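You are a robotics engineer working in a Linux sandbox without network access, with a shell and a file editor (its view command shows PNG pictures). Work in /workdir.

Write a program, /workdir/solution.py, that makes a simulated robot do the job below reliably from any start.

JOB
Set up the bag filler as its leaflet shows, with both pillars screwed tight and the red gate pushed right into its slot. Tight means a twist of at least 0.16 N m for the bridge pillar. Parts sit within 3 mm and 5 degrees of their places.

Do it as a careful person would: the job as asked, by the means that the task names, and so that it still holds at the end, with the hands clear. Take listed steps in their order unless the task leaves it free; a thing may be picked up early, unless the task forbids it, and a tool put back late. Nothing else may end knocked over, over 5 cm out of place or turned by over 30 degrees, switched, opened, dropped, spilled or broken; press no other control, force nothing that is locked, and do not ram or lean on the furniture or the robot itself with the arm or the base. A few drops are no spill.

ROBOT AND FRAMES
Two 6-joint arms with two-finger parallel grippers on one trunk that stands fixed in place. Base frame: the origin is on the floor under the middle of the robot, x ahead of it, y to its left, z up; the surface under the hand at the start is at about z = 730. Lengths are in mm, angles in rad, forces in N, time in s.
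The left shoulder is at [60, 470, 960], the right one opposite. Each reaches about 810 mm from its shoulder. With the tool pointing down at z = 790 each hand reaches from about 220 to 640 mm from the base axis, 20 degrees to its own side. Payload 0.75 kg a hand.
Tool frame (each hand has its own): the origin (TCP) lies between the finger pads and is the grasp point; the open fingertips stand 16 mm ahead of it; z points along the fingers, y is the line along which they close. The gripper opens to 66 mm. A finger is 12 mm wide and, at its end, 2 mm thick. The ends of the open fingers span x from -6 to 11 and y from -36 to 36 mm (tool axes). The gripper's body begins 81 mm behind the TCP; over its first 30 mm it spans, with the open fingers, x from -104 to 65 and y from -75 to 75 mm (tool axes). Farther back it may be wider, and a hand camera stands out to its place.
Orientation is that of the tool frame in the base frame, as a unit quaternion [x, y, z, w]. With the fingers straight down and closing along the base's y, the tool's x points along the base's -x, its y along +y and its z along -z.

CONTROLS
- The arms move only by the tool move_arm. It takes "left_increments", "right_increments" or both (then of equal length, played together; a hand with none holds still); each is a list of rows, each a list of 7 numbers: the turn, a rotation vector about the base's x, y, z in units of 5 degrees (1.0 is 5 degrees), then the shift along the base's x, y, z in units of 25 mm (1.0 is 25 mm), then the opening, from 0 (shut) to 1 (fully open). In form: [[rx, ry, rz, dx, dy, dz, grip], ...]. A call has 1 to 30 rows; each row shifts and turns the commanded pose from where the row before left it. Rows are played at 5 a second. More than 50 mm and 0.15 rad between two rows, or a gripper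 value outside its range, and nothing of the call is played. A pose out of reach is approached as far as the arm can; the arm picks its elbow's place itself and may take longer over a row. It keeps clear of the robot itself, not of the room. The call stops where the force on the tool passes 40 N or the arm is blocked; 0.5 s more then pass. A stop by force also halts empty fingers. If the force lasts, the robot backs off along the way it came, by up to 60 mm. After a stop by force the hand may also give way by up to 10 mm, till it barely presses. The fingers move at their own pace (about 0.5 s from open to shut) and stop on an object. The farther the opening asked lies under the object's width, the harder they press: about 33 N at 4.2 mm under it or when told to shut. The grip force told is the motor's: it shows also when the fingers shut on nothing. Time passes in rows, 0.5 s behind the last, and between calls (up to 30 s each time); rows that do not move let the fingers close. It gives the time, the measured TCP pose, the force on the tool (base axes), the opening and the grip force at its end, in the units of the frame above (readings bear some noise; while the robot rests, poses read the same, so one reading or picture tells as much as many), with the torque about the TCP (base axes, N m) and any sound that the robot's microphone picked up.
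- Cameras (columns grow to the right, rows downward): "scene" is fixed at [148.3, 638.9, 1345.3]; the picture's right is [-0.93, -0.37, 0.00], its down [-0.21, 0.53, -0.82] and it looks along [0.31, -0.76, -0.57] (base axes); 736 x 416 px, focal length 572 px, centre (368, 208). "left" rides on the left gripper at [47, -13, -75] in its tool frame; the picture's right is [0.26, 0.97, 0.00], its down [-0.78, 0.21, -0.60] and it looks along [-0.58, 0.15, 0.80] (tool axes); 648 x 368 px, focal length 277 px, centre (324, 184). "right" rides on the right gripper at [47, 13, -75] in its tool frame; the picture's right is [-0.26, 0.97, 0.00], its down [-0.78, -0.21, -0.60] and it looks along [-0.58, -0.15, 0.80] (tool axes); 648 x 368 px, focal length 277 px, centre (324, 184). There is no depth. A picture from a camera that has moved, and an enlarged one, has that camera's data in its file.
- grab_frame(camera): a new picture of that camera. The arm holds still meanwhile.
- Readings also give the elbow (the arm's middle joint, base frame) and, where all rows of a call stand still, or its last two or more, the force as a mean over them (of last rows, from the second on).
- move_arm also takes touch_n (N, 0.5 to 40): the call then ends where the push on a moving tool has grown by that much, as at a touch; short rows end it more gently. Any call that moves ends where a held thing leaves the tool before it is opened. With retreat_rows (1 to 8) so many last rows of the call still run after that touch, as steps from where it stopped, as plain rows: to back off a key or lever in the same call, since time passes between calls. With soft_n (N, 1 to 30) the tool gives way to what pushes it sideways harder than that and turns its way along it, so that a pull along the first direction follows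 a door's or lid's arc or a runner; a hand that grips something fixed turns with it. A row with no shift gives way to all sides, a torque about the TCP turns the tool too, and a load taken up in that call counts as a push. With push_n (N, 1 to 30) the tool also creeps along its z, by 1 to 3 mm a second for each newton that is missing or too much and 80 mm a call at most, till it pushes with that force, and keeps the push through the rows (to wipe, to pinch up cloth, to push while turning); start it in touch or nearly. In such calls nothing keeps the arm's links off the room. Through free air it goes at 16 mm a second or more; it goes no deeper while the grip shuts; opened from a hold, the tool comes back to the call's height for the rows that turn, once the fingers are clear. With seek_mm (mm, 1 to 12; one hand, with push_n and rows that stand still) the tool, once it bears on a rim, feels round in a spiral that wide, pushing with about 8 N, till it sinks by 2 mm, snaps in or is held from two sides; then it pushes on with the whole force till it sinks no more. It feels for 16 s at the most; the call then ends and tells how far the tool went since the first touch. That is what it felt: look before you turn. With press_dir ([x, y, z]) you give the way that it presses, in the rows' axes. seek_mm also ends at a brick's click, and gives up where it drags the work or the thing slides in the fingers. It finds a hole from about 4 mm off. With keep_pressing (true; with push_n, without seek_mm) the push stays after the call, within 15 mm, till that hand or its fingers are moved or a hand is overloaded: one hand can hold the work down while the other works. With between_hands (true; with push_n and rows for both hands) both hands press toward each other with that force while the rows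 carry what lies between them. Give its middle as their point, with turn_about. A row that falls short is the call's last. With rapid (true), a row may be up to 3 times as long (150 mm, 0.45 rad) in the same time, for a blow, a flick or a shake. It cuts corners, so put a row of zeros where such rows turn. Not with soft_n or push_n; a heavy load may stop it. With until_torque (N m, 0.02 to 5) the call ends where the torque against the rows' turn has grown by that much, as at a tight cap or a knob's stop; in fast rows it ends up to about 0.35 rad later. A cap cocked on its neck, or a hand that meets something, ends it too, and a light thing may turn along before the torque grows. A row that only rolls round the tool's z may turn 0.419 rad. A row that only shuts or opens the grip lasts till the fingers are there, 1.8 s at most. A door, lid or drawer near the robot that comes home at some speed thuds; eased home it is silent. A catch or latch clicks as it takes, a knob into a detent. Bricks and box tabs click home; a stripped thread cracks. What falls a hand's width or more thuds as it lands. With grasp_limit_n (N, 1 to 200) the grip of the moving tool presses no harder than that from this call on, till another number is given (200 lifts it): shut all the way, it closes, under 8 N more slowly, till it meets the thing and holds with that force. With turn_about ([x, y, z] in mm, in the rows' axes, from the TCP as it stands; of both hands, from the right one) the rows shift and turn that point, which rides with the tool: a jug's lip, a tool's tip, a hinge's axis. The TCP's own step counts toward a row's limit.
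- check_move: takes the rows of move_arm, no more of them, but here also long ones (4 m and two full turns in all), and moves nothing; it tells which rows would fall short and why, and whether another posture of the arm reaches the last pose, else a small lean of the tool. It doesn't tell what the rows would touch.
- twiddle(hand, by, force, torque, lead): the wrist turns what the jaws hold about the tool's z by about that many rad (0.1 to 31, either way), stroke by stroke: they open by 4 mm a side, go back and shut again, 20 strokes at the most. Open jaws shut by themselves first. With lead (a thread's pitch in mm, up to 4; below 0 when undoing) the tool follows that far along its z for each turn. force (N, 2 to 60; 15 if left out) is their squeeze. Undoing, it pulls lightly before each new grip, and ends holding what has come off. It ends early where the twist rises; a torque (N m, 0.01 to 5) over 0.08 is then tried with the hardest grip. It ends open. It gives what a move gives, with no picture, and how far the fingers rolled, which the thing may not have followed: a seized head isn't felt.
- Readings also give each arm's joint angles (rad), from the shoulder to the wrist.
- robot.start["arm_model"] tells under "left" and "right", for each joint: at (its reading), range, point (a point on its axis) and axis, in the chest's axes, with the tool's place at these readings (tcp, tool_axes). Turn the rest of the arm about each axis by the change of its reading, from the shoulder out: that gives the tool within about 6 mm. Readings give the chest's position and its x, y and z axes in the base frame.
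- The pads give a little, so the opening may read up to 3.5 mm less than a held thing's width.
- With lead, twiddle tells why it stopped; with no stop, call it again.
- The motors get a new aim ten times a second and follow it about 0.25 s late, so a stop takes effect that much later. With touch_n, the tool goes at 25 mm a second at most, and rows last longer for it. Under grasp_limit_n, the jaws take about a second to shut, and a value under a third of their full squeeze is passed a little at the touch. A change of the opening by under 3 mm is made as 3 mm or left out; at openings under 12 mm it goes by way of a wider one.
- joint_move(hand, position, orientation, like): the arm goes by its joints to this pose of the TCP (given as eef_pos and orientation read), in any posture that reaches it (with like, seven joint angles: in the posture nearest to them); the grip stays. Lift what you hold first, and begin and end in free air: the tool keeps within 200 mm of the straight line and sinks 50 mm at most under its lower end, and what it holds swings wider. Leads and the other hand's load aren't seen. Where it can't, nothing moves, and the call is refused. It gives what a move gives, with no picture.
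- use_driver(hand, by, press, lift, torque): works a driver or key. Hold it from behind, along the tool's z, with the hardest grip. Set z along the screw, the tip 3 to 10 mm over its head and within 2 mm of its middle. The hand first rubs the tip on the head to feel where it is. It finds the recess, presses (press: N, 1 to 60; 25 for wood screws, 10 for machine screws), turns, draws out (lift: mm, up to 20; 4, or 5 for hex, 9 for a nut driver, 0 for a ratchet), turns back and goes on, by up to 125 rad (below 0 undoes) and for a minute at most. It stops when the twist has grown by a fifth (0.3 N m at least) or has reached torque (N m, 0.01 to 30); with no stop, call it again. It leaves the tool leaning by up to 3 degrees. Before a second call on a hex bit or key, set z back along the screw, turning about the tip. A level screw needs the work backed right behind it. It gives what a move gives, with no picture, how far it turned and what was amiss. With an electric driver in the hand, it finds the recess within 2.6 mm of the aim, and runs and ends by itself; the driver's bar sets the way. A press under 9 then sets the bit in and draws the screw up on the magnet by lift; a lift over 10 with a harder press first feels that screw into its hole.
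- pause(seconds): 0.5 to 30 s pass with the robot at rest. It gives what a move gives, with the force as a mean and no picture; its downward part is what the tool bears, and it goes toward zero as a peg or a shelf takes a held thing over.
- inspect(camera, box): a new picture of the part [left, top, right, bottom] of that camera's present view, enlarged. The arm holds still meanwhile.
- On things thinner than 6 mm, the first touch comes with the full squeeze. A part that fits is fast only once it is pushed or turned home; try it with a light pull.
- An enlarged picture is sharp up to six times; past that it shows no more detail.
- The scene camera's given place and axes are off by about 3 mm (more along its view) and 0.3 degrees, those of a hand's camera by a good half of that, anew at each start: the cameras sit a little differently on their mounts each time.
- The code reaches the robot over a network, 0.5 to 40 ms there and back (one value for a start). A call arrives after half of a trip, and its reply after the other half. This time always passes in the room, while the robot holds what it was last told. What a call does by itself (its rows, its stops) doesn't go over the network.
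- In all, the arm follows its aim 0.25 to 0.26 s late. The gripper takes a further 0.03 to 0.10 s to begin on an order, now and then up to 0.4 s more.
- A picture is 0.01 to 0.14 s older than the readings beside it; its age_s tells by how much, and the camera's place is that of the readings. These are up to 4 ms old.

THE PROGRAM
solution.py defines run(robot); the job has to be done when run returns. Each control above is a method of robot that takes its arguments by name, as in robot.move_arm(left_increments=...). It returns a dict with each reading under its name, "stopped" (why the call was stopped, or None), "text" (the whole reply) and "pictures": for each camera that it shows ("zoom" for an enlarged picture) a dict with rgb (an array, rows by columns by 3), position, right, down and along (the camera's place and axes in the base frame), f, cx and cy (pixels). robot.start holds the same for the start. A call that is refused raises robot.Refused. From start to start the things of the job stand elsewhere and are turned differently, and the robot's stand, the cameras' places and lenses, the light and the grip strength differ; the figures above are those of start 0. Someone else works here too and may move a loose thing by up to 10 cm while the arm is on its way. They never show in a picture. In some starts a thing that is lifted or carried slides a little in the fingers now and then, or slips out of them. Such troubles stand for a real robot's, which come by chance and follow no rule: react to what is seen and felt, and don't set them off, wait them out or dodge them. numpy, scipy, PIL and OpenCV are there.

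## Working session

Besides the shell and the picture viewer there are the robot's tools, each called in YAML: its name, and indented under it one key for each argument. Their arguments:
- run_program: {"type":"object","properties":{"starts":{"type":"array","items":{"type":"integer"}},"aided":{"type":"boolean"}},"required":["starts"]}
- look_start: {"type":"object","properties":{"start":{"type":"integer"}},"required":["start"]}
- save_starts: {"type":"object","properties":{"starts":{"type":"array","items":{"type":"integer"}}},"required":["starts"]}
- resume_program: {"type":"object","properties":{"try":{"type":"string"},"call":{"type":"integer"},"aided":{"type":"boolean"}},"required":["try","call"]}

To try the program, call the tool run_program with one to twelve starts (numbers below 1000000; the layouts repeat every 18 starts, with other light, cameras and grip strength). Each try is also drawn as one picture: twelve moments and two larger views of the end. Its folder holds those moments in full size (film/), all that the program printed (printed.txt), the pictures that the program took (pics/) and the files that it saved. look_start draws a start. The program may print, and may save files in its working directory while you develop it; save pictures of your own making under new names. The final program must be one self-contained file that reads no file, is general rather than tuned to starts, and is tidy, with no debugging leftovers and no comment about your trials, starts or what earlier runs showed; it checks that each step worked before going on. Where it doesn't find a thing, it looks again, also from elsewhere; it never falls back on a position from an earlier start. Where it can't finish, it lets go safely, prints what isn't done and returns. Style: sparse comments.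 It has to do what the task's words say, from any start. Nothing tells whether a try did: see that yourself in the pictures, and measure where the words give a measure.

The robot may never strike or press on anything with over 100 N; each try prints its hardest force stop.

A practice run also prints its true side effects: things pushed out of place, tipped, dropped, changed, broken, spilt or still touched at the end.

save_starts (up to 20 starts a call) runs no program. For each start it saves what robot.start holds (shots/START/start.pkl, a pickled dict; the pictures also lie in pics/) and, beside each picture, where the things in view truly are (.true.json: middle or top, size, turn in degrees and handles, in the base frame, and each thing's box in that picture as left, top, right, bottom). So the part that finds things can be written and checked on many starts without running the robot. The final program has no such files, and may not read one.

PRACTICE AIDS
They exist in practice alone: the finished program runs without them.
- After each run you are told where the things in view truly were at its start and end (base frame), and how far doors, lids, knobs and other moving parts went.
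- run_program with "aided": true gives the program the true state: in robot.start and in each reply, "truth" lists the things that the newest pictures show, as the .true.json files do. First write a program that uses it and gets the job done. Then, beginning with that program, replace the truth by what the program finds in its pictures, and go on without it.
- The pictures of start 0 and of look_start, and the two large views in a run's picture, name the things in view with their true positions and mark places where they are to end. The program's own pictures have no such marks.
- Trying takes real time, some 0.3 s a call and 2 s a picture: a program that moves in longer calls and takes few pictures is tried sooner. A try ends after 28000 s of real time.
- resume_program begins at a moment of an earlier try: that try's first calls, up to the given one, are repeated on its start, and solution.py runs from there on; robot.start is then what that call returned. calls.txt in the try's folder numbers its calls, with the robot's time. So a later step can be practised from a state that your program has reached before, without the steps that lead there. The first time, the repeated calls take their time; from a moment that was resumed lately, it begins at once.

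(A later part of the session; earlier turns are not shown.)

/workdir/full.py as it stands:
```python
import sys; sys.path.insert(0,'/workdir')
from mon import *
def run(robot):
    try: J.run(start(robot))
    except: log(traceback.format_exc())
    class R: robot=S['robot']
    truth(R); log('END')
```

```bash
cd /workdir && ls && wc -l vis.py arm.py plan.py job.py mon.py solution.py full.py && cat arm.py
```

```text
__pycache__
arm.py
br.sh
dev.py
ed.py
exp.py
f1.py
f2.py
f3.py
f4.py
fitgeo.py
full.py
g1.py
geo.py
h1.py
h2.py
h3.py
j1.py
j2.py
j3.py
j4.py
j5.py
j6.py
j7.py
job.py
kin.py
last.sh
lk.py
mon.py
mont.py
p1.py
par.json
pics
plan.py
q1.py
q2.py
runs
s1.py
shots
solution.py
start0
t1.py
t2.py
t3.py
t4.py
t5.py
t6.py
t7.py
tmp
vis.py
zs.py
  477 vis.py
  244 arm.py
  191 plan.py
  616 job.py
  105 mon.py
   24 solution.py
    7 full.py
 1664 total
from vis import *
from scipy.linalg import block_diag

DOWN = np.diag([-1.0, 1.0, -1.0])
FULL_OPEN, EMPTY, REACH = 66.0, .9, 592.0
RIPPLE = np.repeat([.25, .0012], 3)


def aim(azimuth, tilt, roll=0.0):
    """Fingers leaning out from straight down toward an azimuth; the camera rides on the low side."""
    return rot(EZ * azimuth) @ rot(-EY * tilt) @ DOWN @ rot(EZ * roll)


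def between(A, B, mm=20.0, rad=.1, about=(0, 0, 0)):
    """Poses from A (left out) to B, along which the given point of the tool goes straight."""
    A, B = A @ pose(about), B @ pose(about)
    d = gap(B, A)
    n = int(max(np.linalg.norm(d[:3]) / mm, np.linalg.norm(d[3:]) / rad)) + 1
    return [nudge(A, d * (k + 1) / n) @ pose(-np.asarray(about, float)) for k in range(n)]


class Trouble(Exception):
    pass


class Arm:
    """One arm, steered by the pose its hand truly has, which its own camera teaches it."""

    def __init__(self, robot, side):
        self.robot, self.side = robot, side
        self.sign = 1 if side == "left" else -1
        start, model = robot.start, robot.start["arm_model"][side]
        points = np.array(model["point"])
        self.shoulder = points[1] + start["chest position"]
        self.upper, self.fore = np.linalg.norm(points[3] - points[1]), np.linalg.norm(points[5] - points[3])
        self.hand = np.linalg.norm(model["tcp"] - points[5])
        self.crook = np.arcsin(np.hypot(*(points[3] - points[1])[:2]) / self.upper) * np.sign(
            (points[3] - points[1])[:2] @ (points[5] - points[1])[:2]) - model["at"][1]
        self.mirror = np.array([-self.sign, 1, 1, -self.sign, 1, -self.sign])
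        self.limits = np.array(model["range"])[[0, 1, 3, 4, 5, 6]]
        self.read(start)
        self.mount = inv(self.told) @ Picture(start["pictures"][side]).told
        self.calibrated = False
        self.bias, self.way, self.calls = np.zeros(6), np.zeros(6), 0
        self.order = self.forward(self.q + self.friction(self.q)[0])
        self.grip = self.width / FULL_OPEN
        self.sights, self.trend, self.ripples, self.epoch = [], None, None, 0
        self.offset = np.zeros(6)
        self.held = self.hold = self.gripped = None

    def chain(self, q):
        R0 = rot(EZ * q[0])
        R1 = R0 @ rot(EY * (q[1] + q[2]))
        R2 = R1 @ rot(EZ * q[3])
        R = R2 @ rot(EY * q[4]) @ rot(EZ * q[5])
        elbow = self.shoulder + R0 @ rot(EY * (q[1] + self.crook))[:, 2] * self.upper
        wrist = elbow + R1[:, 2] * self.fore
        axes = np.array([EZ, R0[:, 1], R0[:, 1], R1[:, 2], R2[:, 1], R[:, 2]])
        return pose(wrist + R[:, 2] * self.hand, R), axes, np.array([self.shoulder] * 2 + [elbow] + [wrist] * 3)

    def forward(self, q):
        return self.chain(q)[0]

    def jacobian(self, q):
        T, axes, points = self.chain(q)
        return np.vstack([np.cross(axes, T[:3, 3] - points).T, axes.T])

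    def joints(self, T, reach=605.0):
        """Joint angles with the elbow up and the wrist bent down, or None."""
        w = T[:3, 3] - T[:3, 2] * self.hand - self.shoulder
        d = np.linalg.norm(w)
        if not 200 < d < reach:
            return None
        d = min(d, self.upper + self.fore - .05)
        lift = np.arctan2(np.hypot(*w[:2]), w[2]) - np.arccos((self.upper ** 2 + d * d - self.fore ** 2) / (2 * self.upper * d))
        bend = np.pi - np.arccos((self.upper ** 2 + self.fore ** 2 - d * d) / (2 * self.upper * self.fore))
        waist = np.arctan2(w[1], w[0])
        M = (rot(EZ * waist) @ rot(EY * (lift + bend))).T @ T[:3, :3]
        return np.array([waist, lift - self.crook, bend + self.crook,
                         np.arctan2(M[1, 2], M[0, 2]), np.arccos(np.clip(M[2, 2], -1, 1)), np.arctan2(M[2, 1], -M[2, 0])])

    def friction(self, q):
        """By how much each joint hangs behind its order, and the dead band around that."""
        out = self.upper * np.sin(q[1] + self.crook) + self.fore * np.sin(q[1] + q[2])
        return np.array([0, -.041 * out, -7, 0, 0, 0]) / 1e3, np.array([1.8, .029 * out, 6.5, 2.8, 2.8, 2.5]) / 1e3

    def read(self, reply):
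        self.told = pose(reply[self.side + "_eef_pos"], Rotation.from_quat(reply[self.side + "_orientation"]).as_matrix())
        q = self.joints(self.told)
        self.q = np.array(reply[self.side + "_joint angles"])[[0, 1, 3, 4, 5, 6]] * self.mirror if q is None else q
        self.width, self.squeeze = reply[self.side + "_grip_width"], reply[self.side + "_gripper_force"]
        self.force, self.moment = np.array(reply[self.side + "_force"]), np.array(reply[self.side + "_moment"])

    def traits(self, q):
        T, J = self.forward(q), self.jacobian(q)
        own = np.kron(np.eye(2), T[:3, :3])
        swivel = np.r_[np.cross(EZ, T[:3, 3] - EX * 450), EZ]
        return np.c_[J * .02, own * [1, 1, 1, .03, .03, .03], np.diag([6, 6, 3, .003, .003, .003]), swivel * .015,
                     (J * J[2] / 500)[:, 1:5] * .01]

    def nearness(self, q, epoch):
        qs, epochs = (np.array([s[k] for s in self.sights]) for k in ("q", "epoch"))
        return np.exp(-(((qs - q) / [.3, .3, .4, .6, .6, 1]) ** 2).sum(1) / 2) * (1 + 2 * (epochs == epoch))

    def learn(self, true, information):
        """Takes in the pose that the hand was seen to have."""
        noise = np.linalg.inv(information + np.diag([1e-3] * 3 + [10.0] * 3)) + np.diag([.12] * 3 + [.0006] * 3) ** 2
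        sight = dict(q=self.q, epoch=self.epoch, traits=self.traits(self.q), error=gap(true, self.told), noise=noise)
        self.sights = self.sights[:4] + self.sights[4:][-55:] + [sight]
        F = np.vstack([s["traits"] for s in self.sights])
        K = F @ F.T + np.kron([self.nearness(s["q"], s["epoch"]) for s in self.sights], np.diag(RIPPLE ** 2))
        weights = np.linalg.solve(K + block_diag(*(s["noise"] for s in self.sights)), np.concatenate([s["error"] for s in self.sights]))
        self.trend, self.ripples = F.T @ weights, weights.reshape(-1, 6) * RIPPLE ** 2
        self.offset = np.mean([s["error"] for s in self.sights], axis=0)

    def error(self, q):
        """How far the hand truly is from where these joint angles put it."""
        return self.traits(q) @ self.trend + self.nearness(q, self.epoch) @ self.ripples if self.sights else np.zeros(6)

    @property
    def pose(self):
        return nudge(self.told, self.error(self.q))

    @property
    def slipped(self):
        return self.held is not None and self.width < max(self.gripped - 3, EMPTY)

    def joints_for(self, T):
        q = self.joints(T, 604) if self.joints(T, 604) is not None else self.q
        for _ in range(2):
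            q = self.joints(nudge(T, -self.error(q)), 604)
            if q is None:
                raise Trouble("a pose is out of the %s arm's reach" % self.side)
        return q

    def play(self, orders, grips=None, **options):
        """Sends the arm through these ordered poses."""
        grips = [self.grip] * len(orders) if grips is None else grips
        rows, last = [], self.order
        for T, grip in zip(orders, grips):
            for step in between(last, T, 48, .145):
                d = gap(step, last)
                rows.append((step, [*(d[3:] / np.radians(5)), *(d[:3] / 25), grip]))
                last = step
        for k in range(0, len(rows), 30):
            part = rows[k:k + 30]
            reply = self.robot.move_arm(**{self.side + "_increments": [[float(v) for v in r[1]] for r in part]}, **options)
            self.read(reply)
            self.calls += 1
            self.order, self.grip = part[-1][0], part[-1][1][6]
            if reply["stopped"]:
                self.order, self.way = self.told, np.zeros(6)
                break
        return reply

    def order_for(self, q, way):
        hang, band = self.friction(q)
        return self.forward(q + hang + self.bias + way * band)

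    def trace(self, qs, start=None):
        """Orders that lead each joint along its angles, with the dead band taken up ahead of it."""
        last = self.q if start is None else start
        orders = []
        for q in qs:
            way = np.clip(self.way + (q - last) / .001, -1, 1)
            if not orders and np.abs(way - self.way)[1:3].max() > .7:
                orders.append(self.order_for(last, way * .8))
            orders.append(self.order_for(q, way))
            self.way, last = way, q
        return orders

    def follow(self, path, free=True, **options):
        return self.run([self.joints_for(T) for T in path], free, **options)

    def run(self, qs, free=True, **options):
        before = self.q
        reply = self.play(self.trace(qs), **options)
        if free and not reply["stopped"]:
            moved = (np.abs(self.q - before) > .003) & (np.abs(self.way) > .9)
            self.bias += np.where(moved, .5 * np.clip(qs[-1] - self.q, -.02, .02), 0)
        return reply

    def miss(self, T, point):
        return gap(T @ pose(point), self.pose @ pose(point))

    def trim(self, miss, point):
        """A joint step that takes up a small miss of a point of the tool and leaves the sticky elbow alone."""
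        J = self.jacobian(self.q)
        J[:3] += np.cross(J[3:].T, self.told[:3, :3] @ point).T
        scale = np.array([1, 1, 1, 50, 50, 70])
        A = J * scale[:, None]
        return np.linalg.solve(A.T @ A + np.diag([350, 400, 1e5, 40, 40, 20]) ** 2, A.T @ (miss * scale))

    def step(self, dq, learn=True):
        """Orders the joints on by dq, and takes up the dead band of those that have to turn round."""
        hang, band = self.friction(self.q)
        before, ordered = self.q, self.joints(self.order, 700)
        way = np.sign(dq) * (np.abs(dq) > [.0008, .002, .002, .0008, .0008, .0008])
        slack = np.maximum((self.q + hang + self.bias + way * band * .8 - ordered) * way, 0)
        reply = self.play([self.forward(ordered + dq + way * slack)])
        if not reply["stopped"]:
            self.way = np.where(way, way, self.way)
            moved = learn & ((self.q - before) * way > .003)
            self.bias += np.where(moved, .3 * (self.joints(self.order, 700) - self.q - hang - self.bias - way * band), 0)
        return reply

    def settle(self, T, point, mm=.6, rad=.014, tall=3.0, tries=9):
        """Small corrections till a point of the tool is over its place; gives the miss."""
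        for k in range(tries + 1):
            miss = self.miss(T, point)
            rough = abs(miss[2]) > tall or np.linalg.norm(miss[3:]) > rad or np.hypot(*miss[:2]) > 3
            if k == tries or not (rough or np.hypot(*miss[:2]) > mm):
                return miss
            self.step(.8 * (self.joints_for(T) - self.q if rough else self.trim(miss * [1, 1, 0, 1, 1, 1], point)))

    def relax(self):
        """Takes the strain out of the joints without moving them."""
        self.way = np.zeros(6)
        self.play([self.order_for(self.q, self.way)])

    def go(self, T, mm=20.0, rad=.1):
        return self.follow(between(self.pose, T, mm, rad))

    def set_grip(self, width, **options):
        self.epoch += 1
        return self.play([self.order], [float(np.clip(width / FULL_OPEN, 0, 1))], **options)

    def sync(self):
        """Makes the robot's ordered pose known again. In free air only."""
        quat = Rotation.from_matrix(self.order[:3, :3]).as_quat()
        like = np.insert(self.q * self.mirror, 2, 0)
        self.read(self.robot.joint_move(hand=self.side, position=self.order[:3, 3].tolist(), orientation=quat.tolist(), like=like.tolist()))
        self.bias, self.calls = np.zeros(6), 0

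    def picture(self, box=None):
        data = (self.robot.grab_frame(camera=self.side)["pictures"][self.side] if box is None
                else self.robot.inspect(camera=self.side, box=box)["pictures"]["zoom"])
        pic = Picture(data)
        if not self.calibrated:
            mount = fit_mount(pic, self.mount, self.width)
            if mount is not None:
                self.mount, self.calibrated = mount, True
        mask_fingers(pic, self.mount, self.width)
        return pic
```

```bash
cd /workdir && sed -n 1,520p job.py
```

```text
from plan import *
from contextlib import suppress

BASE_ON_BOARD = pose((60, 0, 0))
HOLDERS = dict(pillar=[(100, 155, 0), (100, 215, 0)], hopper=[(90, -190, 8)], gate=[(-44, 228, 12)])
# Each part's place on the base, how deep it goes into what takes it, and from what height it may be let go.
SEATS = dict(cup=((0, 0, BASE_TOP), 7, 3.5), bridge=((0, 0, 82), 17, 3.5), hopper=((0, 0, 108), 12, 3.5), cover=((0, 0, 171), 7, 3))
NOSE, MOUTH, SLOT_DEPTH = np.array([36.4, 0, 0]), np.array([-23.0, 0, 21]), 41.0
LIP = grid((-31, -20, 20.7), (-26, 20, 20.7), 4)
ENTRY, DIP = (-5.7, -4.7, -3.2, -1.6, 0, 1.5, 3, 4.2, 5.5, 7.5, 10, 12.5, 15, 17.5, 20), .12
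HEIGHT = np.eye(6)[2]
PITCH, THREAD = 1.25, 5.4
SEATED, TIGHT = .13, .28
OFFSETS = [(0, 0), (0, 0), (.7, 0), (-.7, 0), (0, .7), (0, -.7)]
COARSE, FINE = (14, 9, 6, 4, 2.5), (6, 4, 2.5)
SURVEY = ([(-130, 190), (0, 190), (-110, 60), (-110, -60), (-130, -190), (0, -190)]
          + [(x, y) for y in (-260, -130, 0, 130, 260) for x in (-190, -60, 70)])


class Job:
    def __init__(self, robot):
        self.robot = robot
        self.arms = [Arm(robot, side) for side in ("left", "right")]
        self.board, self.base, self.cup, self.bridge, self.gate, self.hopper, self.cover, *self.pillars = (
            Thing(name, SHAPES[name]) for name in ("board", "base", "cup", "bridge", "gate", "hopper", "cover", "pillar", "pillar"))
        self.parts = [self.bridge, self.cover, self.gate, self.hopper, self.cup, *self.pillars]
        self.mounted, self.walls, self.stages = {}, [], []
        self.busy, self.blind = self.arms[0], 0

    def things(self, but=None):
        return [t for t in [self.board, self.base, *self.parts] if t.T is not None and t is not but]

    def obstacles(self, but=None):
        return self.things(but) + self.walls

    def loose(self):
        return [part for part in self.parts if part not in self.mounted and part is not self.busy.held]

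    def lose(self, part, why):
        part.last, part.T = part.T, None
        self.mounted.pop(part, None)
        return Trouble("the %s %s" % (part.name, why))

    def home(self, arm):
        return pose((300, arm.sign * 410, 1010), aim(0, 0))

    def check(self, arm, reply):
        if reply["stopped"]:
            raise Trouble("the %s arm was stopped: %s" % (arm.side, reply["stopped"]))

    def travel(self, arm, goal):
        if self.busy is not arm:
            self.travel(self.busy, self.home(self.busy))
        self.busy = arm
        route, leg = plan_route(arm, goal, self.obstacles(arm.held)), 6 if arm.held else 30
        for k in range(0, len(route), leg):
            qs = route[k:k + leg]
            self.check(arm, arm.run(qs))
            if arm.slipped:
                raise Trouble("the %s slipped" % arm.held.name)
            if np.linalg.norm(gap(arm.told, arm.forward(qs[-1]))[:3]) > 25:
                raise Trouble("the %s arm is held back" % arm.side)
        if arm.calls > 12:
            arm.sync()

    def wake(self):
        for arm in self.arms:
            arm.go(raised(arm.pose, max(1000 - arm.pose[2, 3], 0)))
            arm.go(self.home(arm), 30)
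            arm.sync()

    # Seeing

    def board_views(self):
        if self.board.T is None:
            pic = Picture(self.robot.start["pictures"]["scene"])
            yield pic, pic.told
        self.travel(self.busy, self.home(self.busy))
        pic = Picture(self.robot.grab_frame(camera="scene")["pictures"]["scene"])
        yield pic, pic.told
        for x, y in ((400, 120), (400, -120), (320, 200), (320, -200), (460, 250), (460, -250)):
            arm = self.arms[int(y < 0)]
            self.travel(arm, in_reach(arm, pose((x, y, 1010), aim(-arm.sign * .4, 0))))
            pic = arm.picture()
            yield pic, arm.pose @ arm.mount

    def find_board(self):
        for pic, told in self.board_views():
            best = .6, None
            for T in likely_places([(pic, told)], self.base, BOARD_TOP, [], 2):
                base = Thing("base", self.base.shape, T)
                fit_thing([(pic, told)], base, [], (8, 8, .1, 1e-3, 1e-3, .08))
                pair = [base, Thing("board", self.board.shape, base.T @ inv(BASE_ON_BOARD))]
                cam, _, share, count = fit_camera([pic], told, pair, pair, (12, 9) + FINE, (15, .04))
                if share > best[0] and count > 150:
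                    turn = rot(EZ * gap(told, cam)[5])
                    at = told[:3, 3] + turn @ (base.T[:3, 3] - cam[:3, 3])
                    best = share, flat(at[0], at[1], BOARD_TOP, yaw_of(turn @ base.T[:3, :3]))
            if best[1] is not None:
                self.move_base(best[1])
                self.board.T, self.blind = best[1] @ inv(BASE_ON_BOARD), 0
                table = Thing("table", [Box(None, (-900, -900, -90), (900, 900, -9))], self.board.T)
                leaflet = Thing("leaflet", [Box(None, (0, -600, -50), (300, 600, 320))], self.board.T @ pose((168, 0, 0), rot(EY * .42)))
                self.walls = [table, leaflet]
                return
        raise Trouble("the board was not found")

    def move_base(self, T):
        self.base.T = T
        for part, seat in self.mounted.items():
            part.T = T @ seat

    def look(self, arm, shaken=False):
        """Takes a picture, and learns from it where the hand, its load and the base are."""
        pic = arm.picture()
        if arm.held:
            self.see_hold(arm, pic)
        things, guess = self.things(), arm.pose @ arm.mount
        anchors = [self.board] if shaken else [self.board, self.base, *self.mounted]
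        for wide in (len(arm.sights) < 2, True):
            cam = slide_to_fit(pic, guess, anchors, things, 40 if not arm.sights else 16) if wide else guess
            cam, H, share, count = fit_camera([pic], cam, anchors, things, COARSE if wide else FINE,
                                              (15, .05) if wide else (4, .015), guess)
            if share > .55 and count > 20:
                true, M = cam @ inv(arm.mount), np.eye(6)
                M[:3, 3:] = np.cross(np.eye(3), cam[:3, 3] - true[:3, 3]).T
                arm.learn(true, M.T @ H @ M)
                self.blind = 0
                break
        else:
            self.blind += share < .4 and count > 60 * share
        if self.blind > 2:
            raise Trouble("the board is not where it was")
        view = pic, arm.pose @ arm.mount
        if arm.held:
            arm.held.T = arm.pose @ arm.hold
        self.follow_base(view, 3 if shaken else .4)
        return view

    def follow_base(self, view, mm):
        before = self.base.T
        riders = [part for part in self.mounted if part not in self.pillars]
        for spread, needed in ((mm, .55), (8, .7)):
            share, count = fit_thing([view], self.base, self.things(), (spread, spread, 1e-3, 1e-6, 1e-6, spread / 100), riders=riders)
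            found = share > needed and count >= 30
            self.move_base(self.base.T if found else before)
            if found or count < 45 * share:
                return

    def see_hold(self, arm, pic):
        """Finds how the held part lies in the fingers; it may have slid down between them."""
        if arm.width > EMPTY:
            others = [Thing(t.name, t.shape, inv(arm.pose) @ t.T) for t in self.mounted]
            down, fits = -arm.pose[2, :3], [(0, arm.hold)]
            for slid, wide in ((0, 1), (0, 3), (9, 2), (18, 2), (27, 2)):
                part = Thing(arm.held.name, arm.held.shape, pose(down * slid) @ arm.hold)
                share, count = fit_thing([(pic, arm.mount)], part, others, (2 * wide, .5, 2 * wide, .03, .04 * wide, .03),
                                         apply(inv(arm.hold), PAD))
                doubt = 20 * (slid < 20) if arm.slipped else 15 * (slid > 0) + 3 * (wide > 1)
                fits.append((count * (2 - 1 / max(share, .1)) * (count > 27) - doubt, part.T))
            score, hold = max(fits, key=lambda fit: fit[0])
            if score > 0 or not arm.slipped:
                arm.hold, arm.gripped = hold, arm.width
                arm.held.T = arm.pose @ hold
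                return
        part, arm.held = arm.held, None
        part.T = arm.pose @ arm.hold
        raise self.lose(part, "has left the hand")

    def lip_missing(self, views):
        """Whether the pictures show something else where the bridge's lip should be."""
        blue = []
        for pic, cam in views:
            P = apply(self.bridge.T, LIP + EZ * .5)
            uv = pic.project(apply(inv(cam), P))
            seen = (uv > 3).all(1) & (uv < pic.size - 4).all(1) & (pic.sample(pic.blocked, uv[None])[0] == 0)
            for thing in self.things():
                for solid in thing.shape:
                    seen &= ~solid.hides(apply(inv(thing.T), P), apply(inv(thing.T), cam[:3, 3]), -.1)
            rgb = pic.sample(pic.soft, uv[None])[0][seen]
            blue += list(rgb @ TINTS[BLUE] / (rgb.mean(1) + 20) > .4)
        return len(blue) > 15 and np.mean(blue) < .5

    def fit_standing(self, views, part, mm):
        lean = .03 if part is self.bridge else 1e-4
        for again in (False, True):
            found = fit_thing(views, part, self.things(), (mm, mm, min(mm, 3), lean, lean, mm / 70), (0, 0, LEVELS[part.name]))
            if again or part is not self.bridge or not self.lip_missing(views):
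                return found
            part.T = part.T @ flat(0, 0, 0, np.pi)

    def spot(self, views, part):
        """Searches the pictures for a part that stands somewhere on or by the board."""
        others, best = self.things(), (.55, None)
        guesses = [self.board.T @ pose(p) for p in HOLDERS.get(part.name, [])] + [part.last] * (part.last is not None)
        for T in guesses + likely_places(views, part, BOARD_TOP, others, 4):
            part.T = T
            share, count = self.fit_standing(views, part, 6)
            clear = clearance(apply(part.T, [(0, 0, LEVELS[part.name])]), others[1:]) > 5
            if clear and count > 25 and share > best[0]:
                best = share, part.T
        part.T = best[1]

    def survey(self):
        """Looks over the board, from more and more places, till every part is found."""
        missing = [part for part in self.parts if part.T is None]
        places, views = [apply(self.board.T, (x, y, 250)) for x, y in SURVEY], []
        if len(missing) == 1 and missing[0].last is not None:
            places.sort(key=lambda at: np.linalg.norm((at - missing[0].last[:3, 3])[:2]))
        for at in places if missing else []:
            arm = self.arms[int(at[1] < 0)]
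            self.travel(arm, in_reach(arm, pose(at, aim(-arm.sign * .25, 0))))
            views.append(self.look(arm))
            if len(views) % 3 == 0 and len(views) > len(missing) / 2:
                for part in missing:
                    self.spot(views, part)
                missing = [part for part in missing if part.T is None]
                if not missing:
                    break
        if missing:
            raise Trouble("not found: " + ", ".join(part.name for part in missing))

    def watch(self, arm, part, mm):
        """Looks at a standing part again and takes in where it is now."""
        view, before = self.look(arm), part.T
        share, count = self.fit_standing([view], part, mm)
        if share < .5 or count < 15:
            part.T = before
            raise self.lose(part, "is no longer where it was")
        moved = gap(part.T, before)
        if np.linalg.norm(moved[:3]) > 9 or np.linalg.norm(moved[3:]) > .15:
            raise Trouble("the %s has moved" % part.name)
        return view

    def notice_moves(self, view):
        for part in self.loose():
            if len(outline(*view, part, self.things())["uv"]) > 30:
                seen = Thing(part.name, part.shape, part.T)
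                share, _ = fit_thing([view], seen, self.things(part), (3, 3, 1, .01, .01, .03))
                if share < .3:
                    raise self.lose(part, "is no longer where it was")

    def sits(self, part, seat):
        at = inv(self.base.T @ seat) @ part.T
        turn = np.arccos(min(at[2, 2], 1)) if part.round else np.linalg.norm(rotvec(at[:3, :3]))
        return np.linalg.norm(at[:3, 3]) < 2.5 and turn < .07

    def confirm(self, arm, part, seat):
        """Checks by eye that a part sits at its place."""
        view, best = self.look(arm), (.5, part.T, False)
        for start, mm in ((self.base.T @ seat, 2), (part.T, 2), (part.T, 6)):
            part.T = start
            share, count = fit_thing([view], part, self.things(), np.repeat([mm, mm / 100], 3), (0, 0, LEVELS[part.name]))
            if share > best[0] and count > 15:
                best = share + .05, part.T, True
        _, part.T, seen = best
        if not seen:
            raise self.lose(part, "is not seen at its place")
        if not self.sits(part, seat):
            raise Trouble("the %s does not sit at its place" % part.name)

    # Carrying

    def vantage(self, arm, T, back=110):
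        """A free pose behind T from which the hand's camera shows what is at T."""
        for up in range(0, 200, 20):
            goal = in_reach(arm, raised(T @ pose(-EZ * back), up))
            if clearance(apply(goal, hand_points(66)), self.obstacles()) > 22:
                break
        return goal

    def grasp(self, part, stages):
        self.stages = stages
        _, arm, grip, tool, part.T, _ = stages[0]
        self.travel(arm, self.vantage(arm, part.T @ tool))
        self.notice_moves(self.watch(arm, part, 6))
        arm.set_grip(grip.opening)
        self.travel(arm, raised(part.T @ tool, LIFT))
        self.watch(arm, part, 3)
        arm.settle(raised(part.T @ tool, LIFT), PAD, 2, .02, 8)
        self.check(arm, arm.go(part.T @ tool, 8))
        self.watch(arm, part, 1)
        arm.settle(part.T @ tool, PAD, .8, tall=2)
        arm.set_grip(0, grasp_limit_n=200)
        if not max(grip.width - 5, EMPTY) < arm.width < grip.width + 4:
            raise Trouble("the fingers missed the %s" % part.name)
        arm.held, arm.hold, arm.gripped = part, inv(arm.pose) @ part.T, arm.width

    def lift(self, arm):
        """Lifts what has been grasped, and puts it back if it slides in the fingers."""
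        part, origin, hold = arm.held, arm.held.T, arm.hold
        self.check(arm, arm.go(raised(arm.pose, LIFT - 8), 6))
        self.look(arm)
        if np.linalg.norm(apply(inv(arm.hold), PAD) - apply(inv(hold), PAD)) > 8:
            risen = part.T[2, 3] - origin[2, 3]
            if risen > 12:
                self.set_down(arm, origin)
            else:
                self.check(arm, arm.go(raised(arm.pose, -risen), 4))
                self.release(arm)
                part.T = origin
            raise Trouble("the %s slid in the fingers" % part.name)

    def advance(self, arm, at, end, free_till, point, steer=np.ones(6), patience=4.2, step=2.5, most=np.inf):
        """Goes along at(s) toward end till the hand is held back, steering a point while it is free; gives the s reached."""
        way = at(1)[:3, 3] - at(0)[:3, 3]
        reached, lag = -arm.miss(at(0), point)[:3] @ way, 0.0
        for _ in range(int((reached - end) / step * 1.5) + 4):
            if reached <= end or lag > patience:
                break
            s = min(reached, most)
            dq = arm.joints_for(at(s - step)) - arm.joints_for(at(s))
            if reached > free_till:
                dq += .5 * arm.trim(arm.miss(at(s), point) * steer, point)
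            self.check(arm, arm.step(dq, learn=False))
            before, reached = reached, -arm.miss(at(0), point)[:3] @ way
            lag = .8 * lag + step - (before - reached)
        return reached

    def put(self, arm, seat, depth, enough):
        """Lowers the held part to a pose in the base's frame, of which the last depth is a close fit."""
        def at(height):
            return pose((*offset, height)) @ self.base.T @ seat @ inv(arm.hold)

        def foot():
            return apply(arm.hold, (0, 0, 0))

        offset = 0, 0
        self.travel(arm, at(max(depth + 22, LIFT - 10)))
        self.look(arm)
        for offset in OFFSETS:
            self.check(arm, arm.go(at(depth + 14), 6))
            arm.settle(at(depth + 14), foot(), 1.5, .012, 5)
            self.advance(arm, at, depth + 8, 0, foot())
            self.look(arm)
            self.advance(arm, at, -6, depth + .5, foot())
            self.look(arm)
            if -arm.miss(at(0), foot())[2] < enough:
                return
            arm.relax()
        raise Trouble("the %s does not go in" % arm.held.name)

    def release(self, arm):
        arm.relax()
        part, arm.held = arm.held, None
        part.T = arm.pose @ arm.hold
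        arm.set_grip(self.stages[0].grip.opening)
        self.check(arm, arm.go(raised(arm.pose, LIFT - 5), 8))

    def set_down(self, arm, T):
        part = arm.held
        self.put(arm, inv(self.base.T) @ T, 12 * (part.name in ("hopper", "pillar")), 3.5)
        self.release(arm)
        part.T = T
        self.watch(arm, part, 4)

    def set_aside(self, arm):
        """Stands the held part on the nearest free spot that the hand can get to."""
        part, things = arm.held, self.obstacles(arm.held)
        for spot in sorted(free_spots(part, self.board, things), key=lambda T: np.linalg.norm(T[:2, 3] - part.T[:2, 3])):
            T = best_turn(arm, spot, part, self.stages[0].grip, inv(arm.hold), things, 8)[1]
            if T is not None:
                return self.set_down(arm, T)
        self.set_down(arm, self.stages[0].pick)

    def bring(self, part, seat):
        """Gets a part into a hand that can take it to its seat; gives that arm."""
        for last_leg in (False, True):
            if not self.busy.held:
                end, things = self.base.T @ seat, self.obstacles(part)
                direct = last_leg and plan_stage(self.arms, part, part.T, end, things, 24)
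                stages = [direct] if direct else plan_move(self.arms, part, end, self.board, things)[1]
                if not stages:
                    break
                self.grasp(part, stages)
                self.lift(self.busy)
            if len(self.stages) == 1:
                return self.busy
            self.set_down(self.busy, self.stages[0].place)
        raise Trouble("no arm can carry the %s to its place" % part.name)

    # The leaflet's steps

    def prepare(self):
        self.find_board()
        self.survey()

    def mount(self, part, place, depth, enough):
        if not self.sits(part, pose(place)):
            arm = self.bring(part, pose(place))
            seat = flat(*place, yaw_of(inv(self.base.T) @ self.stages[0].place) if part.round else 0)
            self.put(arm, seat, depth, enough)
            self.release(arm)
            self.confirm(arm, part, seat)
        self.mounted[part] = inv(self.base.T) @ part.T

    def gate_depth(self):
        """How far the gate's nose is in the slot, or -inf if it is elsewhere."""
        x, y, z = apply(inv(self.bridge.T) @ self.gate.T, NOSE) - MOUTH
        return x if self.bridge in self.mounted and abs(y) < 10 and abs(z) < 6 and -10 < x < 50 else -np.inf

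    def gate_hand(self, arm, depth, lift=0.0):
        """The hand's pose along the gate's way in. The nose rests on the lip, and the corner away from the arm
        goes in first and is led against its wall, which brings the other corner in line."""
        side = np.interp(depth, (1, 5.5, 10, 20), (4.3, -2.8, -2.8, 0)) * arm.sign
        yaw = np.interp(depth, (5, 11, 20), (.12, .055, 0)) * arm.sign
        dip = np.interp(depth, (ENTRY[0], ENTRY[1], 1, 17), (DIP, .1, .065, 0))
        gate = self.bridge.T @ pose(MOUTH + [depth, side, lift], rot(EZ * yaw) @ rot(EY * dip) @ rot(EX * yaw / 8)) @ pose(-NOSE)
        # The hand keeps its pitch; the gate pivots in the fingers, which holds the nose down.
        return gate @ inv(arm.hold) @ pose(PAD, rot(arm.hold[:3, 1] * (DIP - dip))) @ pose(-PAD)

    def enter_slot(self, arm):
        def above(lift):
            return self.gate_hand(arm, ENTRY[0], lift)

        self.travel(arm, self.gate_hand(arm, -20, 26))
        self.look(arm)
        self.check(arm, arm.go(above(13), 5))
        self.look(arm)
        arm.settle(above(13), apply(arm.hold, NOSE), 1, .012, 5)
        self.advance(arm, above, 1, 0, apply(arm.hold, NOSE), step=2)
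        for a, b in zip(ENTRY, ENTRY[1:]):
            A, B = self.gate_hand(arm, a), self.gate_hand(arm, b)
            miss = arm.miss(A, PAD)
            if miss[:3] @ self.bridge.T[:3, 0] > 6:
                raise Trouble("the gate does not go into its slot")
            dq = arm.joints_for(B) - arm.joints_for(A) + .6 * arm.trim(miss * [0, a < 1, 1, 0, 0, 0], PAD)
            self.check(arm, arm.step(dq, learn=False))

    def push_gate(self, arm):
        """Pushes the gate home, easing off whenever it binds."""
        def at(short):
            return self.gate_hand(arm, SLOT_DEPTH - short)

        for _ in range(4):
            self.advance(arm, at, -1.5, 14, PAD, HEIGHT, 6.5, most=SLOT_DEPTH - ENTRY[-1])
            arm.relax()
            self.look(arm, shaken=True)
            short = arm.miss(at(0), PAD)[:3] @ self.bridge.T[:3, 0]
            if short < 1.2 or short > SLOT_DEPTH - 5:
                break
        if short > 20 or np.abs(arm.miss(at(short), PAD)[:3]).max() > 6:
            raise Trouble("the gate does not go into its slot")

    def slide_gate(self):
        seat = self.mounted[self.bridge] @ pose(MOUTH - NOSE + EX * SLOT_DEPTH)
        if not self.sits(self.gate, seat):
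            if self.gate_depth() > 8 and not self.busy.held:
                stage = plan_stage(self.arms, self.gate, self.gate.T, self.base.T @ seat, self.obstacles(self.gate), 24)
                if not stage:
                    raise Trouble("no arm reaches the gate")
                self.grasp(self.gate, [stage])
            else:
                self.enter_slot(self.bring(self.gate, seat))
            arm = self.busy
            self.push_gate(arm)
            self.release(arm)
            self.confirm(arm, self.gate, seat)
        self.mounted[self.gate] = inv(self.base.T) @ self.gate.T

    def set_pillar(self, y):
        place = 0, y, BASE_TOP + THREAD
        on_stud = [p for p in self.pillars if p in self.mounted and abs(self.mounted[p][1, 3] - y) < 9]
        if not on_stud:
            at_hand = [p for p in self.pillars if p is self.busy.held or self.sits(p, pose(place))]
            on_stud = at_hand or sorted((p for p in self.pillars if p not in self.mounted), key=lambda p: plan_move(
                self.arms, p, self.base.T @ pose(place), self.board, self.obstacles(p))[0])
            self.mount(on_stud[0], place, STUD_TOP - BASE_TOP - THREAD, 2)
        self.screw(on_stud[0], pose((0, y, BASE_TOP)))

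    def screw(self, pillar, stud):
        arm, tool, heading, sweep = plan_strokes(self.arms, self.base.T @ stud, self.obstacles(pillar))

        def hand(turned, press=0.0):
            return self.base.T @ stud @ flat(0, 0, self.mounted[pillar][2, 3] - BASE_TOP - press, heading - turned) @ tool

        def swing(a, b, press=0.0):
            angles = np.linspace(a, b, int(abs(b - a) / .11) + 2)[1:]
            qs = [arm.joints_for(hand(angle, press)) for angle in angles]
            self.check(arm, arm.play(arm.trace(qs, arm.joints_for(hand(a, press)) if press else None)))

        self.travel(arm, raised(hand(sweep), LIFT))
        arm.set_grip(40)
        self.look(arm)
        arm.settle(raised(hand(sweep), LIFT), PAD, 2, .02, 8)
        self.check(arm, arm.go(hand(sweep), 8))
        self.look(arm)
        swing(sweep, sweep / 2)
        self.look(arm)
        turned, wanted, whole_thread = 0.0, TIGHT, THREAD / PITCH * 2 * np.pi
        while True:
            swing(sweep if turned else sweep / 2, 0)
            height = self.pillar_height(arm, pillar, stud)
            arm.settle(hand(0), PAD, 1, .02, 5)
            if height < .3 or turned > whole_thread:
                twist = self.tighten(arm, hand, wanted, min(sweep, .75))
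                if twist >= wanted:
                    break
                wanted = max(wanted - .02 * (twist > SEATED), TIGHT - .06)
                arm.go(hand(0))
                arm.settle(hand(0), PAD, 1, .02, 5)
            if turned > 1.7 * whole_thread:
                raise Trouble("the pillar does not come tight")
            # A light grip slips on a seated pillar instead of dragging the base round.
            arm.set_grip(0, grasp_limit_n=12)
            if arm.width < 18:
                raise self.lose(pillar, "is no longer on its stud")
            swing(0, sweep, 3)
            arm.relax()
            arm.set_grip(40)
            turned += sweep
        self.check(arm, arm.go(raised(arm.pose, LIFT - 5), 8))
        if self.pillar_height(arm, pillar, stud) > 1.5:
            raise Trouble("the pillar is not screwed right down")
        self.mounted[pillar] = stud

    def pillar_height(self, arm, pillar, stud):
        """How far a pillar still stands over the base."""
        view, height = self.look(arm, shaken=True), self.mounted[pillar][2, 3] - BASE_TOP
        seen = Thing("pillar", pillar.shape, self.base.T @ stud @ pose(EZ * height))
```

```bash
cd /workdir && sed -n 520,620p job.py && cat plan.py
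```

```text
        seen = Thing("pillar", pillar.shape, self.base.T @ stud @ pose(EZ * height))
        share, _ = fit_thing([view], seen, self.things(pillar), (.5, .5, 2, .005, .005, .005), (0, 0, 60))
        if share > .5:
            height = float(np.clip(seen.T[2, 3] - BOARD_TOP - BASE_TOP, 0, THREAD + 1))
        self.mounted[pillar] = stud @ pose(EZ * height)
        return height

    def twist(self, arm):
        return -arm.moment @ arm.pose[:3, 2]

    def tighten(self, arm, hand, wanted, most):
        """Turns on in small steps with the full grip; gives the twist that the pillar stood."""
        arm.set_grip(0, grasp_limit_n=200)
        twists, best, turned, last = [0.0], 0.0, 0.0, arm.joints_for(hand(0))
        while best < wanted and turned < most:
            turned += .045 if len(twists) > 1 and twists[-1] < SEATED else .015
            q = arm.joints_for(hand(turned, min(len(twists), 3)))
            self.check(arm, arm.step(q - last, learn=False))
            twists.append(self.twist(arm))
            best, last = max(best, np.mean(twists[-2:])), q
        arm.relax()
        arm.set_grip(40)
        return best

    # Getting over troubles

    def back_off(self, arm):
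        """Takes the hand, with what it still holds, out of whatever it is in."""
        arm.relax()
        if arm.held and arm.width > EMPTY:
            arm.held.T = arm.pose @ arm.hold
            if arm.held is self.gate and self.gate_depth() > -10:
                arm.go(pose(-self.bridge.T[:3, 0] * (self.gate_depth() + 14)) @ arm.pose, 4)
        elif arm.grip == 0:
            arm.set_grip(arm.width + 16)
            if arm.held:
                part, arm.held = arm.held, None
                part.T = arm.pose @ arm.hold
                self.lose(part, "has left the hand")
        arm.go(in_reach(arm, raised(arm.pose, np.clip(1020 - arm.pose[2, 3], 0, LIFT - 10))), 7)

    def recover(self, afresh):
        arm = self.busy
        self.back_off(arm)
        if self.board.T is None:
            return
        if self.blind > 1:
            for part in self.loose():
                part.T = None
            self.find_board()
        if arm.held:
            self.look(arm)
            if afresh:
                self.set_aside(arm)
        self.survey()

    def attempt(self, step, *args, tries=9):
        for k in range(tries):
            try:
                if k:
                    self.recover(afresh=k % 3 == 0)
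                return step(*args)
            except (Trouble, self.robot.Refused) as trouble:
                last = trouble
        raise Trouble(last)

    def finish(self):
        if self.busy.held:
            self.set_aside(self.busy)
        self.travel(self.busy, self.home(self.busy))

    def give_up(self):
        for action in (lambda: self.back_off(self.busy), self.finish, self.finish):
            with suppress(Trouble, self.robot.Refused):
                action()


def run(robot):
    job = Job(robot)
    steps = [("finding the parts", job.prepare),
             ("the right pillar", job.set_pillar, -STUD_Y),
             ("the left pillar", job.set_pillar, STUD_Y),
             ("the cup", job.mount, job.cup, *SEATS["cup"]),
             ("the bridge", job.mount, job.bridge, *SEATS["bridge"]),
             ("the gate", job.slide_gate),
             ("the hopper", job.mount, job.hopper, *SEATS["hopper"]),
             ("the cover", job.mount, job.cover, *SEATS["cover"]),
             ("clearing the hands", job.finish)]
    job.wake()
    try:
        while steps:
            job.attempt(*steps[0][1:])
            steps.pop(0)
        print("The bag filler is set up.")
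    except Trouble as trouble:
        print("Not done: %s (%s)." % (", ".join(step[0] for step in steps[:-1] or steps), trouble))
        job.give_up()
from arm import *
from collections import namedtuple
from functools import lru_cache

PAD = np.array([2.0, 0.0, 8.0])
LIFT = 45.0
Grip = namedtuple("Grip", "point heading width opening")
Stage = namedtuple("Stage", "cost arm grip tool pick place")
GRIPS = dict(pillar=[Grip((0, 0, 62), 0, 24, 44)],
             cup=[Grip((0, 0, 28), 0, 51, 66)] + [Grip((0, side * 24.4, 31), 0, 2, 16) for side in (-1, 1)],
             bridge=[Grip((0, 0, 34), side * np.pi / 2, 46, 64) for side in (-1, 1)],
             gate=[Grip((-33.4, 0, 16), 0, 24, 42)],
             hopper=[Grip((0, side * 40.5, 62), 0, 3, 20) for side in (-1, 1)], cover=[Grip((0, 0, 22.5), 0, 23, 44)])
HAND = [Box(None, (-33, -76, -108), (33, 76, -79)), Box(None, (-12, -76, -79), (18, 76, -71)), Box(None, (33, -28, -100), (66, 28, -70)),
        Box(None, (-112, -28, -150), (-33, 28, -92)), Box(None, (-42, -35, -235), (42, 35, -108))]


def grid(lo, hi, step):
    axes = [np.linspace(a, b, int((b - a) / step) + 2) for a, b in zip(lo, hi)]
    return np.stack(np.meshgrid(*axes), -1).reshape(-1, len(axes))


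@lru_cache(None)
def hand_points(opening):
    points = [P[box.distance(P) > -.1] for box, step in zip(HAND, (11, 9, 11, 16, 24)) for P in [grid(box.lo, box.hi, step)]]
    for z in np.r_[np.arange(-80, -10, 10), np.arange(-14, 17, 6)]:
        lo = np.interp(z, (-62, -44, 0, 16), (-33, -28, -7, -6)), 0
        hi = np.interp(z, (-52, -44, 16), (31, 23, 11)), np.interp(z, (-66, -44, -18, 16), (27, 22, 17, 3))
        P = np.insert(grid(lo, hi, 12), 2, z, axis=1) + EY * opening / 2
        points += [P, P * [1, -1, 1]]
    return np.vstack(points)


@lru_cache(None)
def part_points(name):
    P = grid((-46, -86, 0), (46, 86, 100), 5)
    return P[np.abs(Thing(name, SHAPES[name], np.eye(4)).distance(P)) < 1.8][::2]


def clearance(P, things):
    P = P[P[:, 2] < BOARD_TOP + 290]
    best = 50.0
    for thing in things:
        near = P if thing.name not in LEVELS else P[np.linalg.norm(P - thing.T[:3, 3] - EZ * 35, axis=1) < 125 + best]
        if len(near):
            best = min(best, thing.distance(near).min())
    return best


def tool_on(grip, tilt):
    """The tool's pose in the frame of the part that it grips."""
    return pose(grip.point, aim(grip.heading, tilt)) @ pose(-PAD)


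def raised(T, by):
    return pose(EZ * by) @ T


def strain(arm, T):
    """How awkward a pose, and the way straight up from it, is for an arm; inf if out of reach."""
    T = nudge(T, -arm.offset)
    stretch = np.linalg.norm(raised(T, LIFT)[:3, 3] - T[:3, 2] * arm.hand - arm.shoulder)
    q = arm.joints(T) if stretch < REACH else None
    if q is None or q[4] < .4 or (q < arm.limits[:, 0] + .2).any() or (q > arm.limits[:, 1] - .2).any():
        return np.inf
    return (max(stretch - 545, 0) / 30) ** 2 + .5 * q[3] ** 2 + .15 * q[5] ** 2


def crowding(T, opening, things):
    room = min(clearance(apply(raised(T, by), hand_points(opening)), things) for by in (0, LIFT * .6))
    return (max(11 - room, 0) / 5) ** 2 if room > 3.5 else np.inf


def best_turn(arm, T, thing, grip, tool, things, bound):
    """The easiest way for an arm to be at a part; round ones can be taken from any side."""
    options = [T @ flat(0, 0, 0, a) for a in (np.radians(np.arange(0, 360, 12)) if thing.round else [0])]
    best = bound, None
    for cost, k in sorted((strain(arm, option @ tool), k) for k, option in enumerate(options)):
        if cost >= best[0]:
            break
        cost += crowding(options[k] @ tool, grip.opening, things)
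        if cost < best[0]:
            best = cost, options[k]
    return best


def plan_stage(arms, thing, start, end, things, bound=14.0):
    """The best arm and grip to carry a part from one pose to another without letting go."""
    best = Stage(bound, *[None] * 5)
    for tilt in np.radians(np.arange(0, 43, 6)):
        lean = (tilt / .42) ** 2
        for arm in arms:
            for grip in GRIPS[thing.name]:
                tool = tool_on(grip, tilt)
                first, place = best_turn(arm, end, thing, grip, tool, things, best.cost - lean)
                if place is not None:
                    second, pick = best_turn(arm, start, thing, grip, tool, things, best.cost - lean - first)
                    if pick is not None:
                        best = Stage(lean + first + second, arm, grip, tool, pick, place)
    return best if best.arm else None


def free_spots(thing, board, things):
    """Poses in which a part can be set down on the board."""
    if thing.name == "bridge":
        return [board.T @ flat(-75, 0, 2)]
    if thing.name == "hopper":
        return [board.T @ flat(90, -190, 8)]
    outline_ = part_points(thing.name)[::3] * [1, 1, 0] + EZ * 19
    spots = [board.T @ flat(x, y, 0) for x, y in grid((-115, -225), (115, 225), 20)]
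    return [T for T in spots if clearance(apply(T, outline_), things) > 18.5]


def plan_move(arms, thing, end, board, things):
    """One stage, or two with the part set down between them."""
    direct = plan_stage(arms, thing, thing.T, end, things)
    best = (direct.cost, [direct]) if direct else (24.0, None)
    if best[0] > 5:
        spots = sorted(free_spots(thing, board, things),
                       key=lambda T: max(np.linalg.norm((T[:3, 3] - arm.shoulder)[:2]) for arm in arms))
        tried = []
        for spot in spots:
            if len(tried) < 8 and all(np.linalg.norm(spot[:3, 3] - other) > 35 for other in tried):
                tried.append(spot[:3, 3])
                second = plan_stage(arms, thing, spot, end, things, best[0] - 4)
                first = second and plan_stage(arms, thing, thing.T, spot, things, best[0] - 4 - second.cost)
                if first:
                    best = first.cost + second.cost + 4, [first, second]
    return best


def plan_strokes(arms, seat, things):
    """The arm, the lean and the range of headings with which to screw a pillar down."""
    grip, best = GRIPS["pillar"][0], (np.inf,)
    for tilt in np.radians(np.arange(0, 43, 4)):
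        tool = tool_on(grip, tilt)
        for arm in arms:
            outward = np.arctan2(*(seat[:3, 3] - arm.shoulder)[1::-1]) - yaw_of(seat)
            headings = outward + np.radians(np.arange(85, -86, -10))
            poses = [seat @ flat(0, 0, 0, a) @ tool for a in headings]
            if (tilt / .3) ** 2 >= best[0]:
                continue
            costs = [strain(arm, T) for T in poses]
            costs = [c + crowding(T, 40, things) if c < np.inf else c for c, T in zip(costs, poses)]
            for i in range(len(poses)):
                for j in range(i + 4, len(poses)):
                    sweep = headings[i] - headings[j]
                    cost = (tilt / .3) ** 2 + max(costs[i:j + 1]) + 4 / sweep + sweep * np.sin(tilt)
                    if cost < best[0]:
                        best = cost, arm, tool, headings[i], sweep
    if len(best) == 1:
        raise Trouble("no arm can turn the pillar")
    return best[1:]


def in_reach(arm, T, reach=REACH - 6):
    """The pose, drawn in toward the shoulder if it has to be."""
    w = T[:3, 3] - arm.offset[:3] - rot(-arm.offset[3:]) @ T[:3, 2] * arm.hand - arm.shoulder
    spare = np.sqrt(max(reach ** 2 - w[2] ** 2, 1)) / np.hypot(*w[:2]) - 1
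    return pose(w * [1, 1, 0] * min(spare, 0)) @ T


def plan_route(arm, goal, things):
    """Joint angles up, across and down to a pose, as low as leaves room."""
    start = arm.pose
    points = hand_points(int(arm.width))
    if arm.held:
        points = np.vstack([points, apply(arm.hold, part_points(arm.held.name))])
    ends = [(T[:3, 3], clearance(apply(T, points), things)) for T in (start, goal)]
    best = -np.inf, None
    for z in min(start[2, 3], goal[2, 3]) + np.arange(0, 300, 25):
        corners = [start] + [in_reach(arm, raised(T, z - T[2, 3])) if z > T[2, 3] + 1 else T for T in (start, goal)] + [goal]
        qs, poses = [], []
        for k, (A, B) in enumerate(zip(corners, corners[1:])):
            if k == 1:
                qa, qb = arm.joints_for(A), arm.joints_for(B)
                n = int(max(np.linalg.norm(A[:3, 3] - B[:3, 3]) / 22, np.abs(qb - qa).max() / .11)) + 1
                leg = [qa + (qb - qa) * (1 - np.cos(np.pi * (i + 1) / (n + 1))) / (1 - np.cos(np.pi * n / (n + 1))) for i in range(n)]
            else:
                leg = [arm.joints_for(T) for T in between(A, B, 16)] if A is not B else []
            qs += leg
        poses = [nudge(arm.forward(q), arm.error(q)) for q in qs]
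        spare = min(clearance(apply(T, points), things)
                    - min(18, *(room - 2 + .1 * np.linalg.norm(T[:3, 3] - at) for at, room in ends)) for T in poses)
        if spare > best[0] + .5:
            best = spare, qs
        if spare >= 0:
            break
    if best[0] < -10:
        raise Trouble("the %s arm has no free way" % arm.side)
    return best[1]
```

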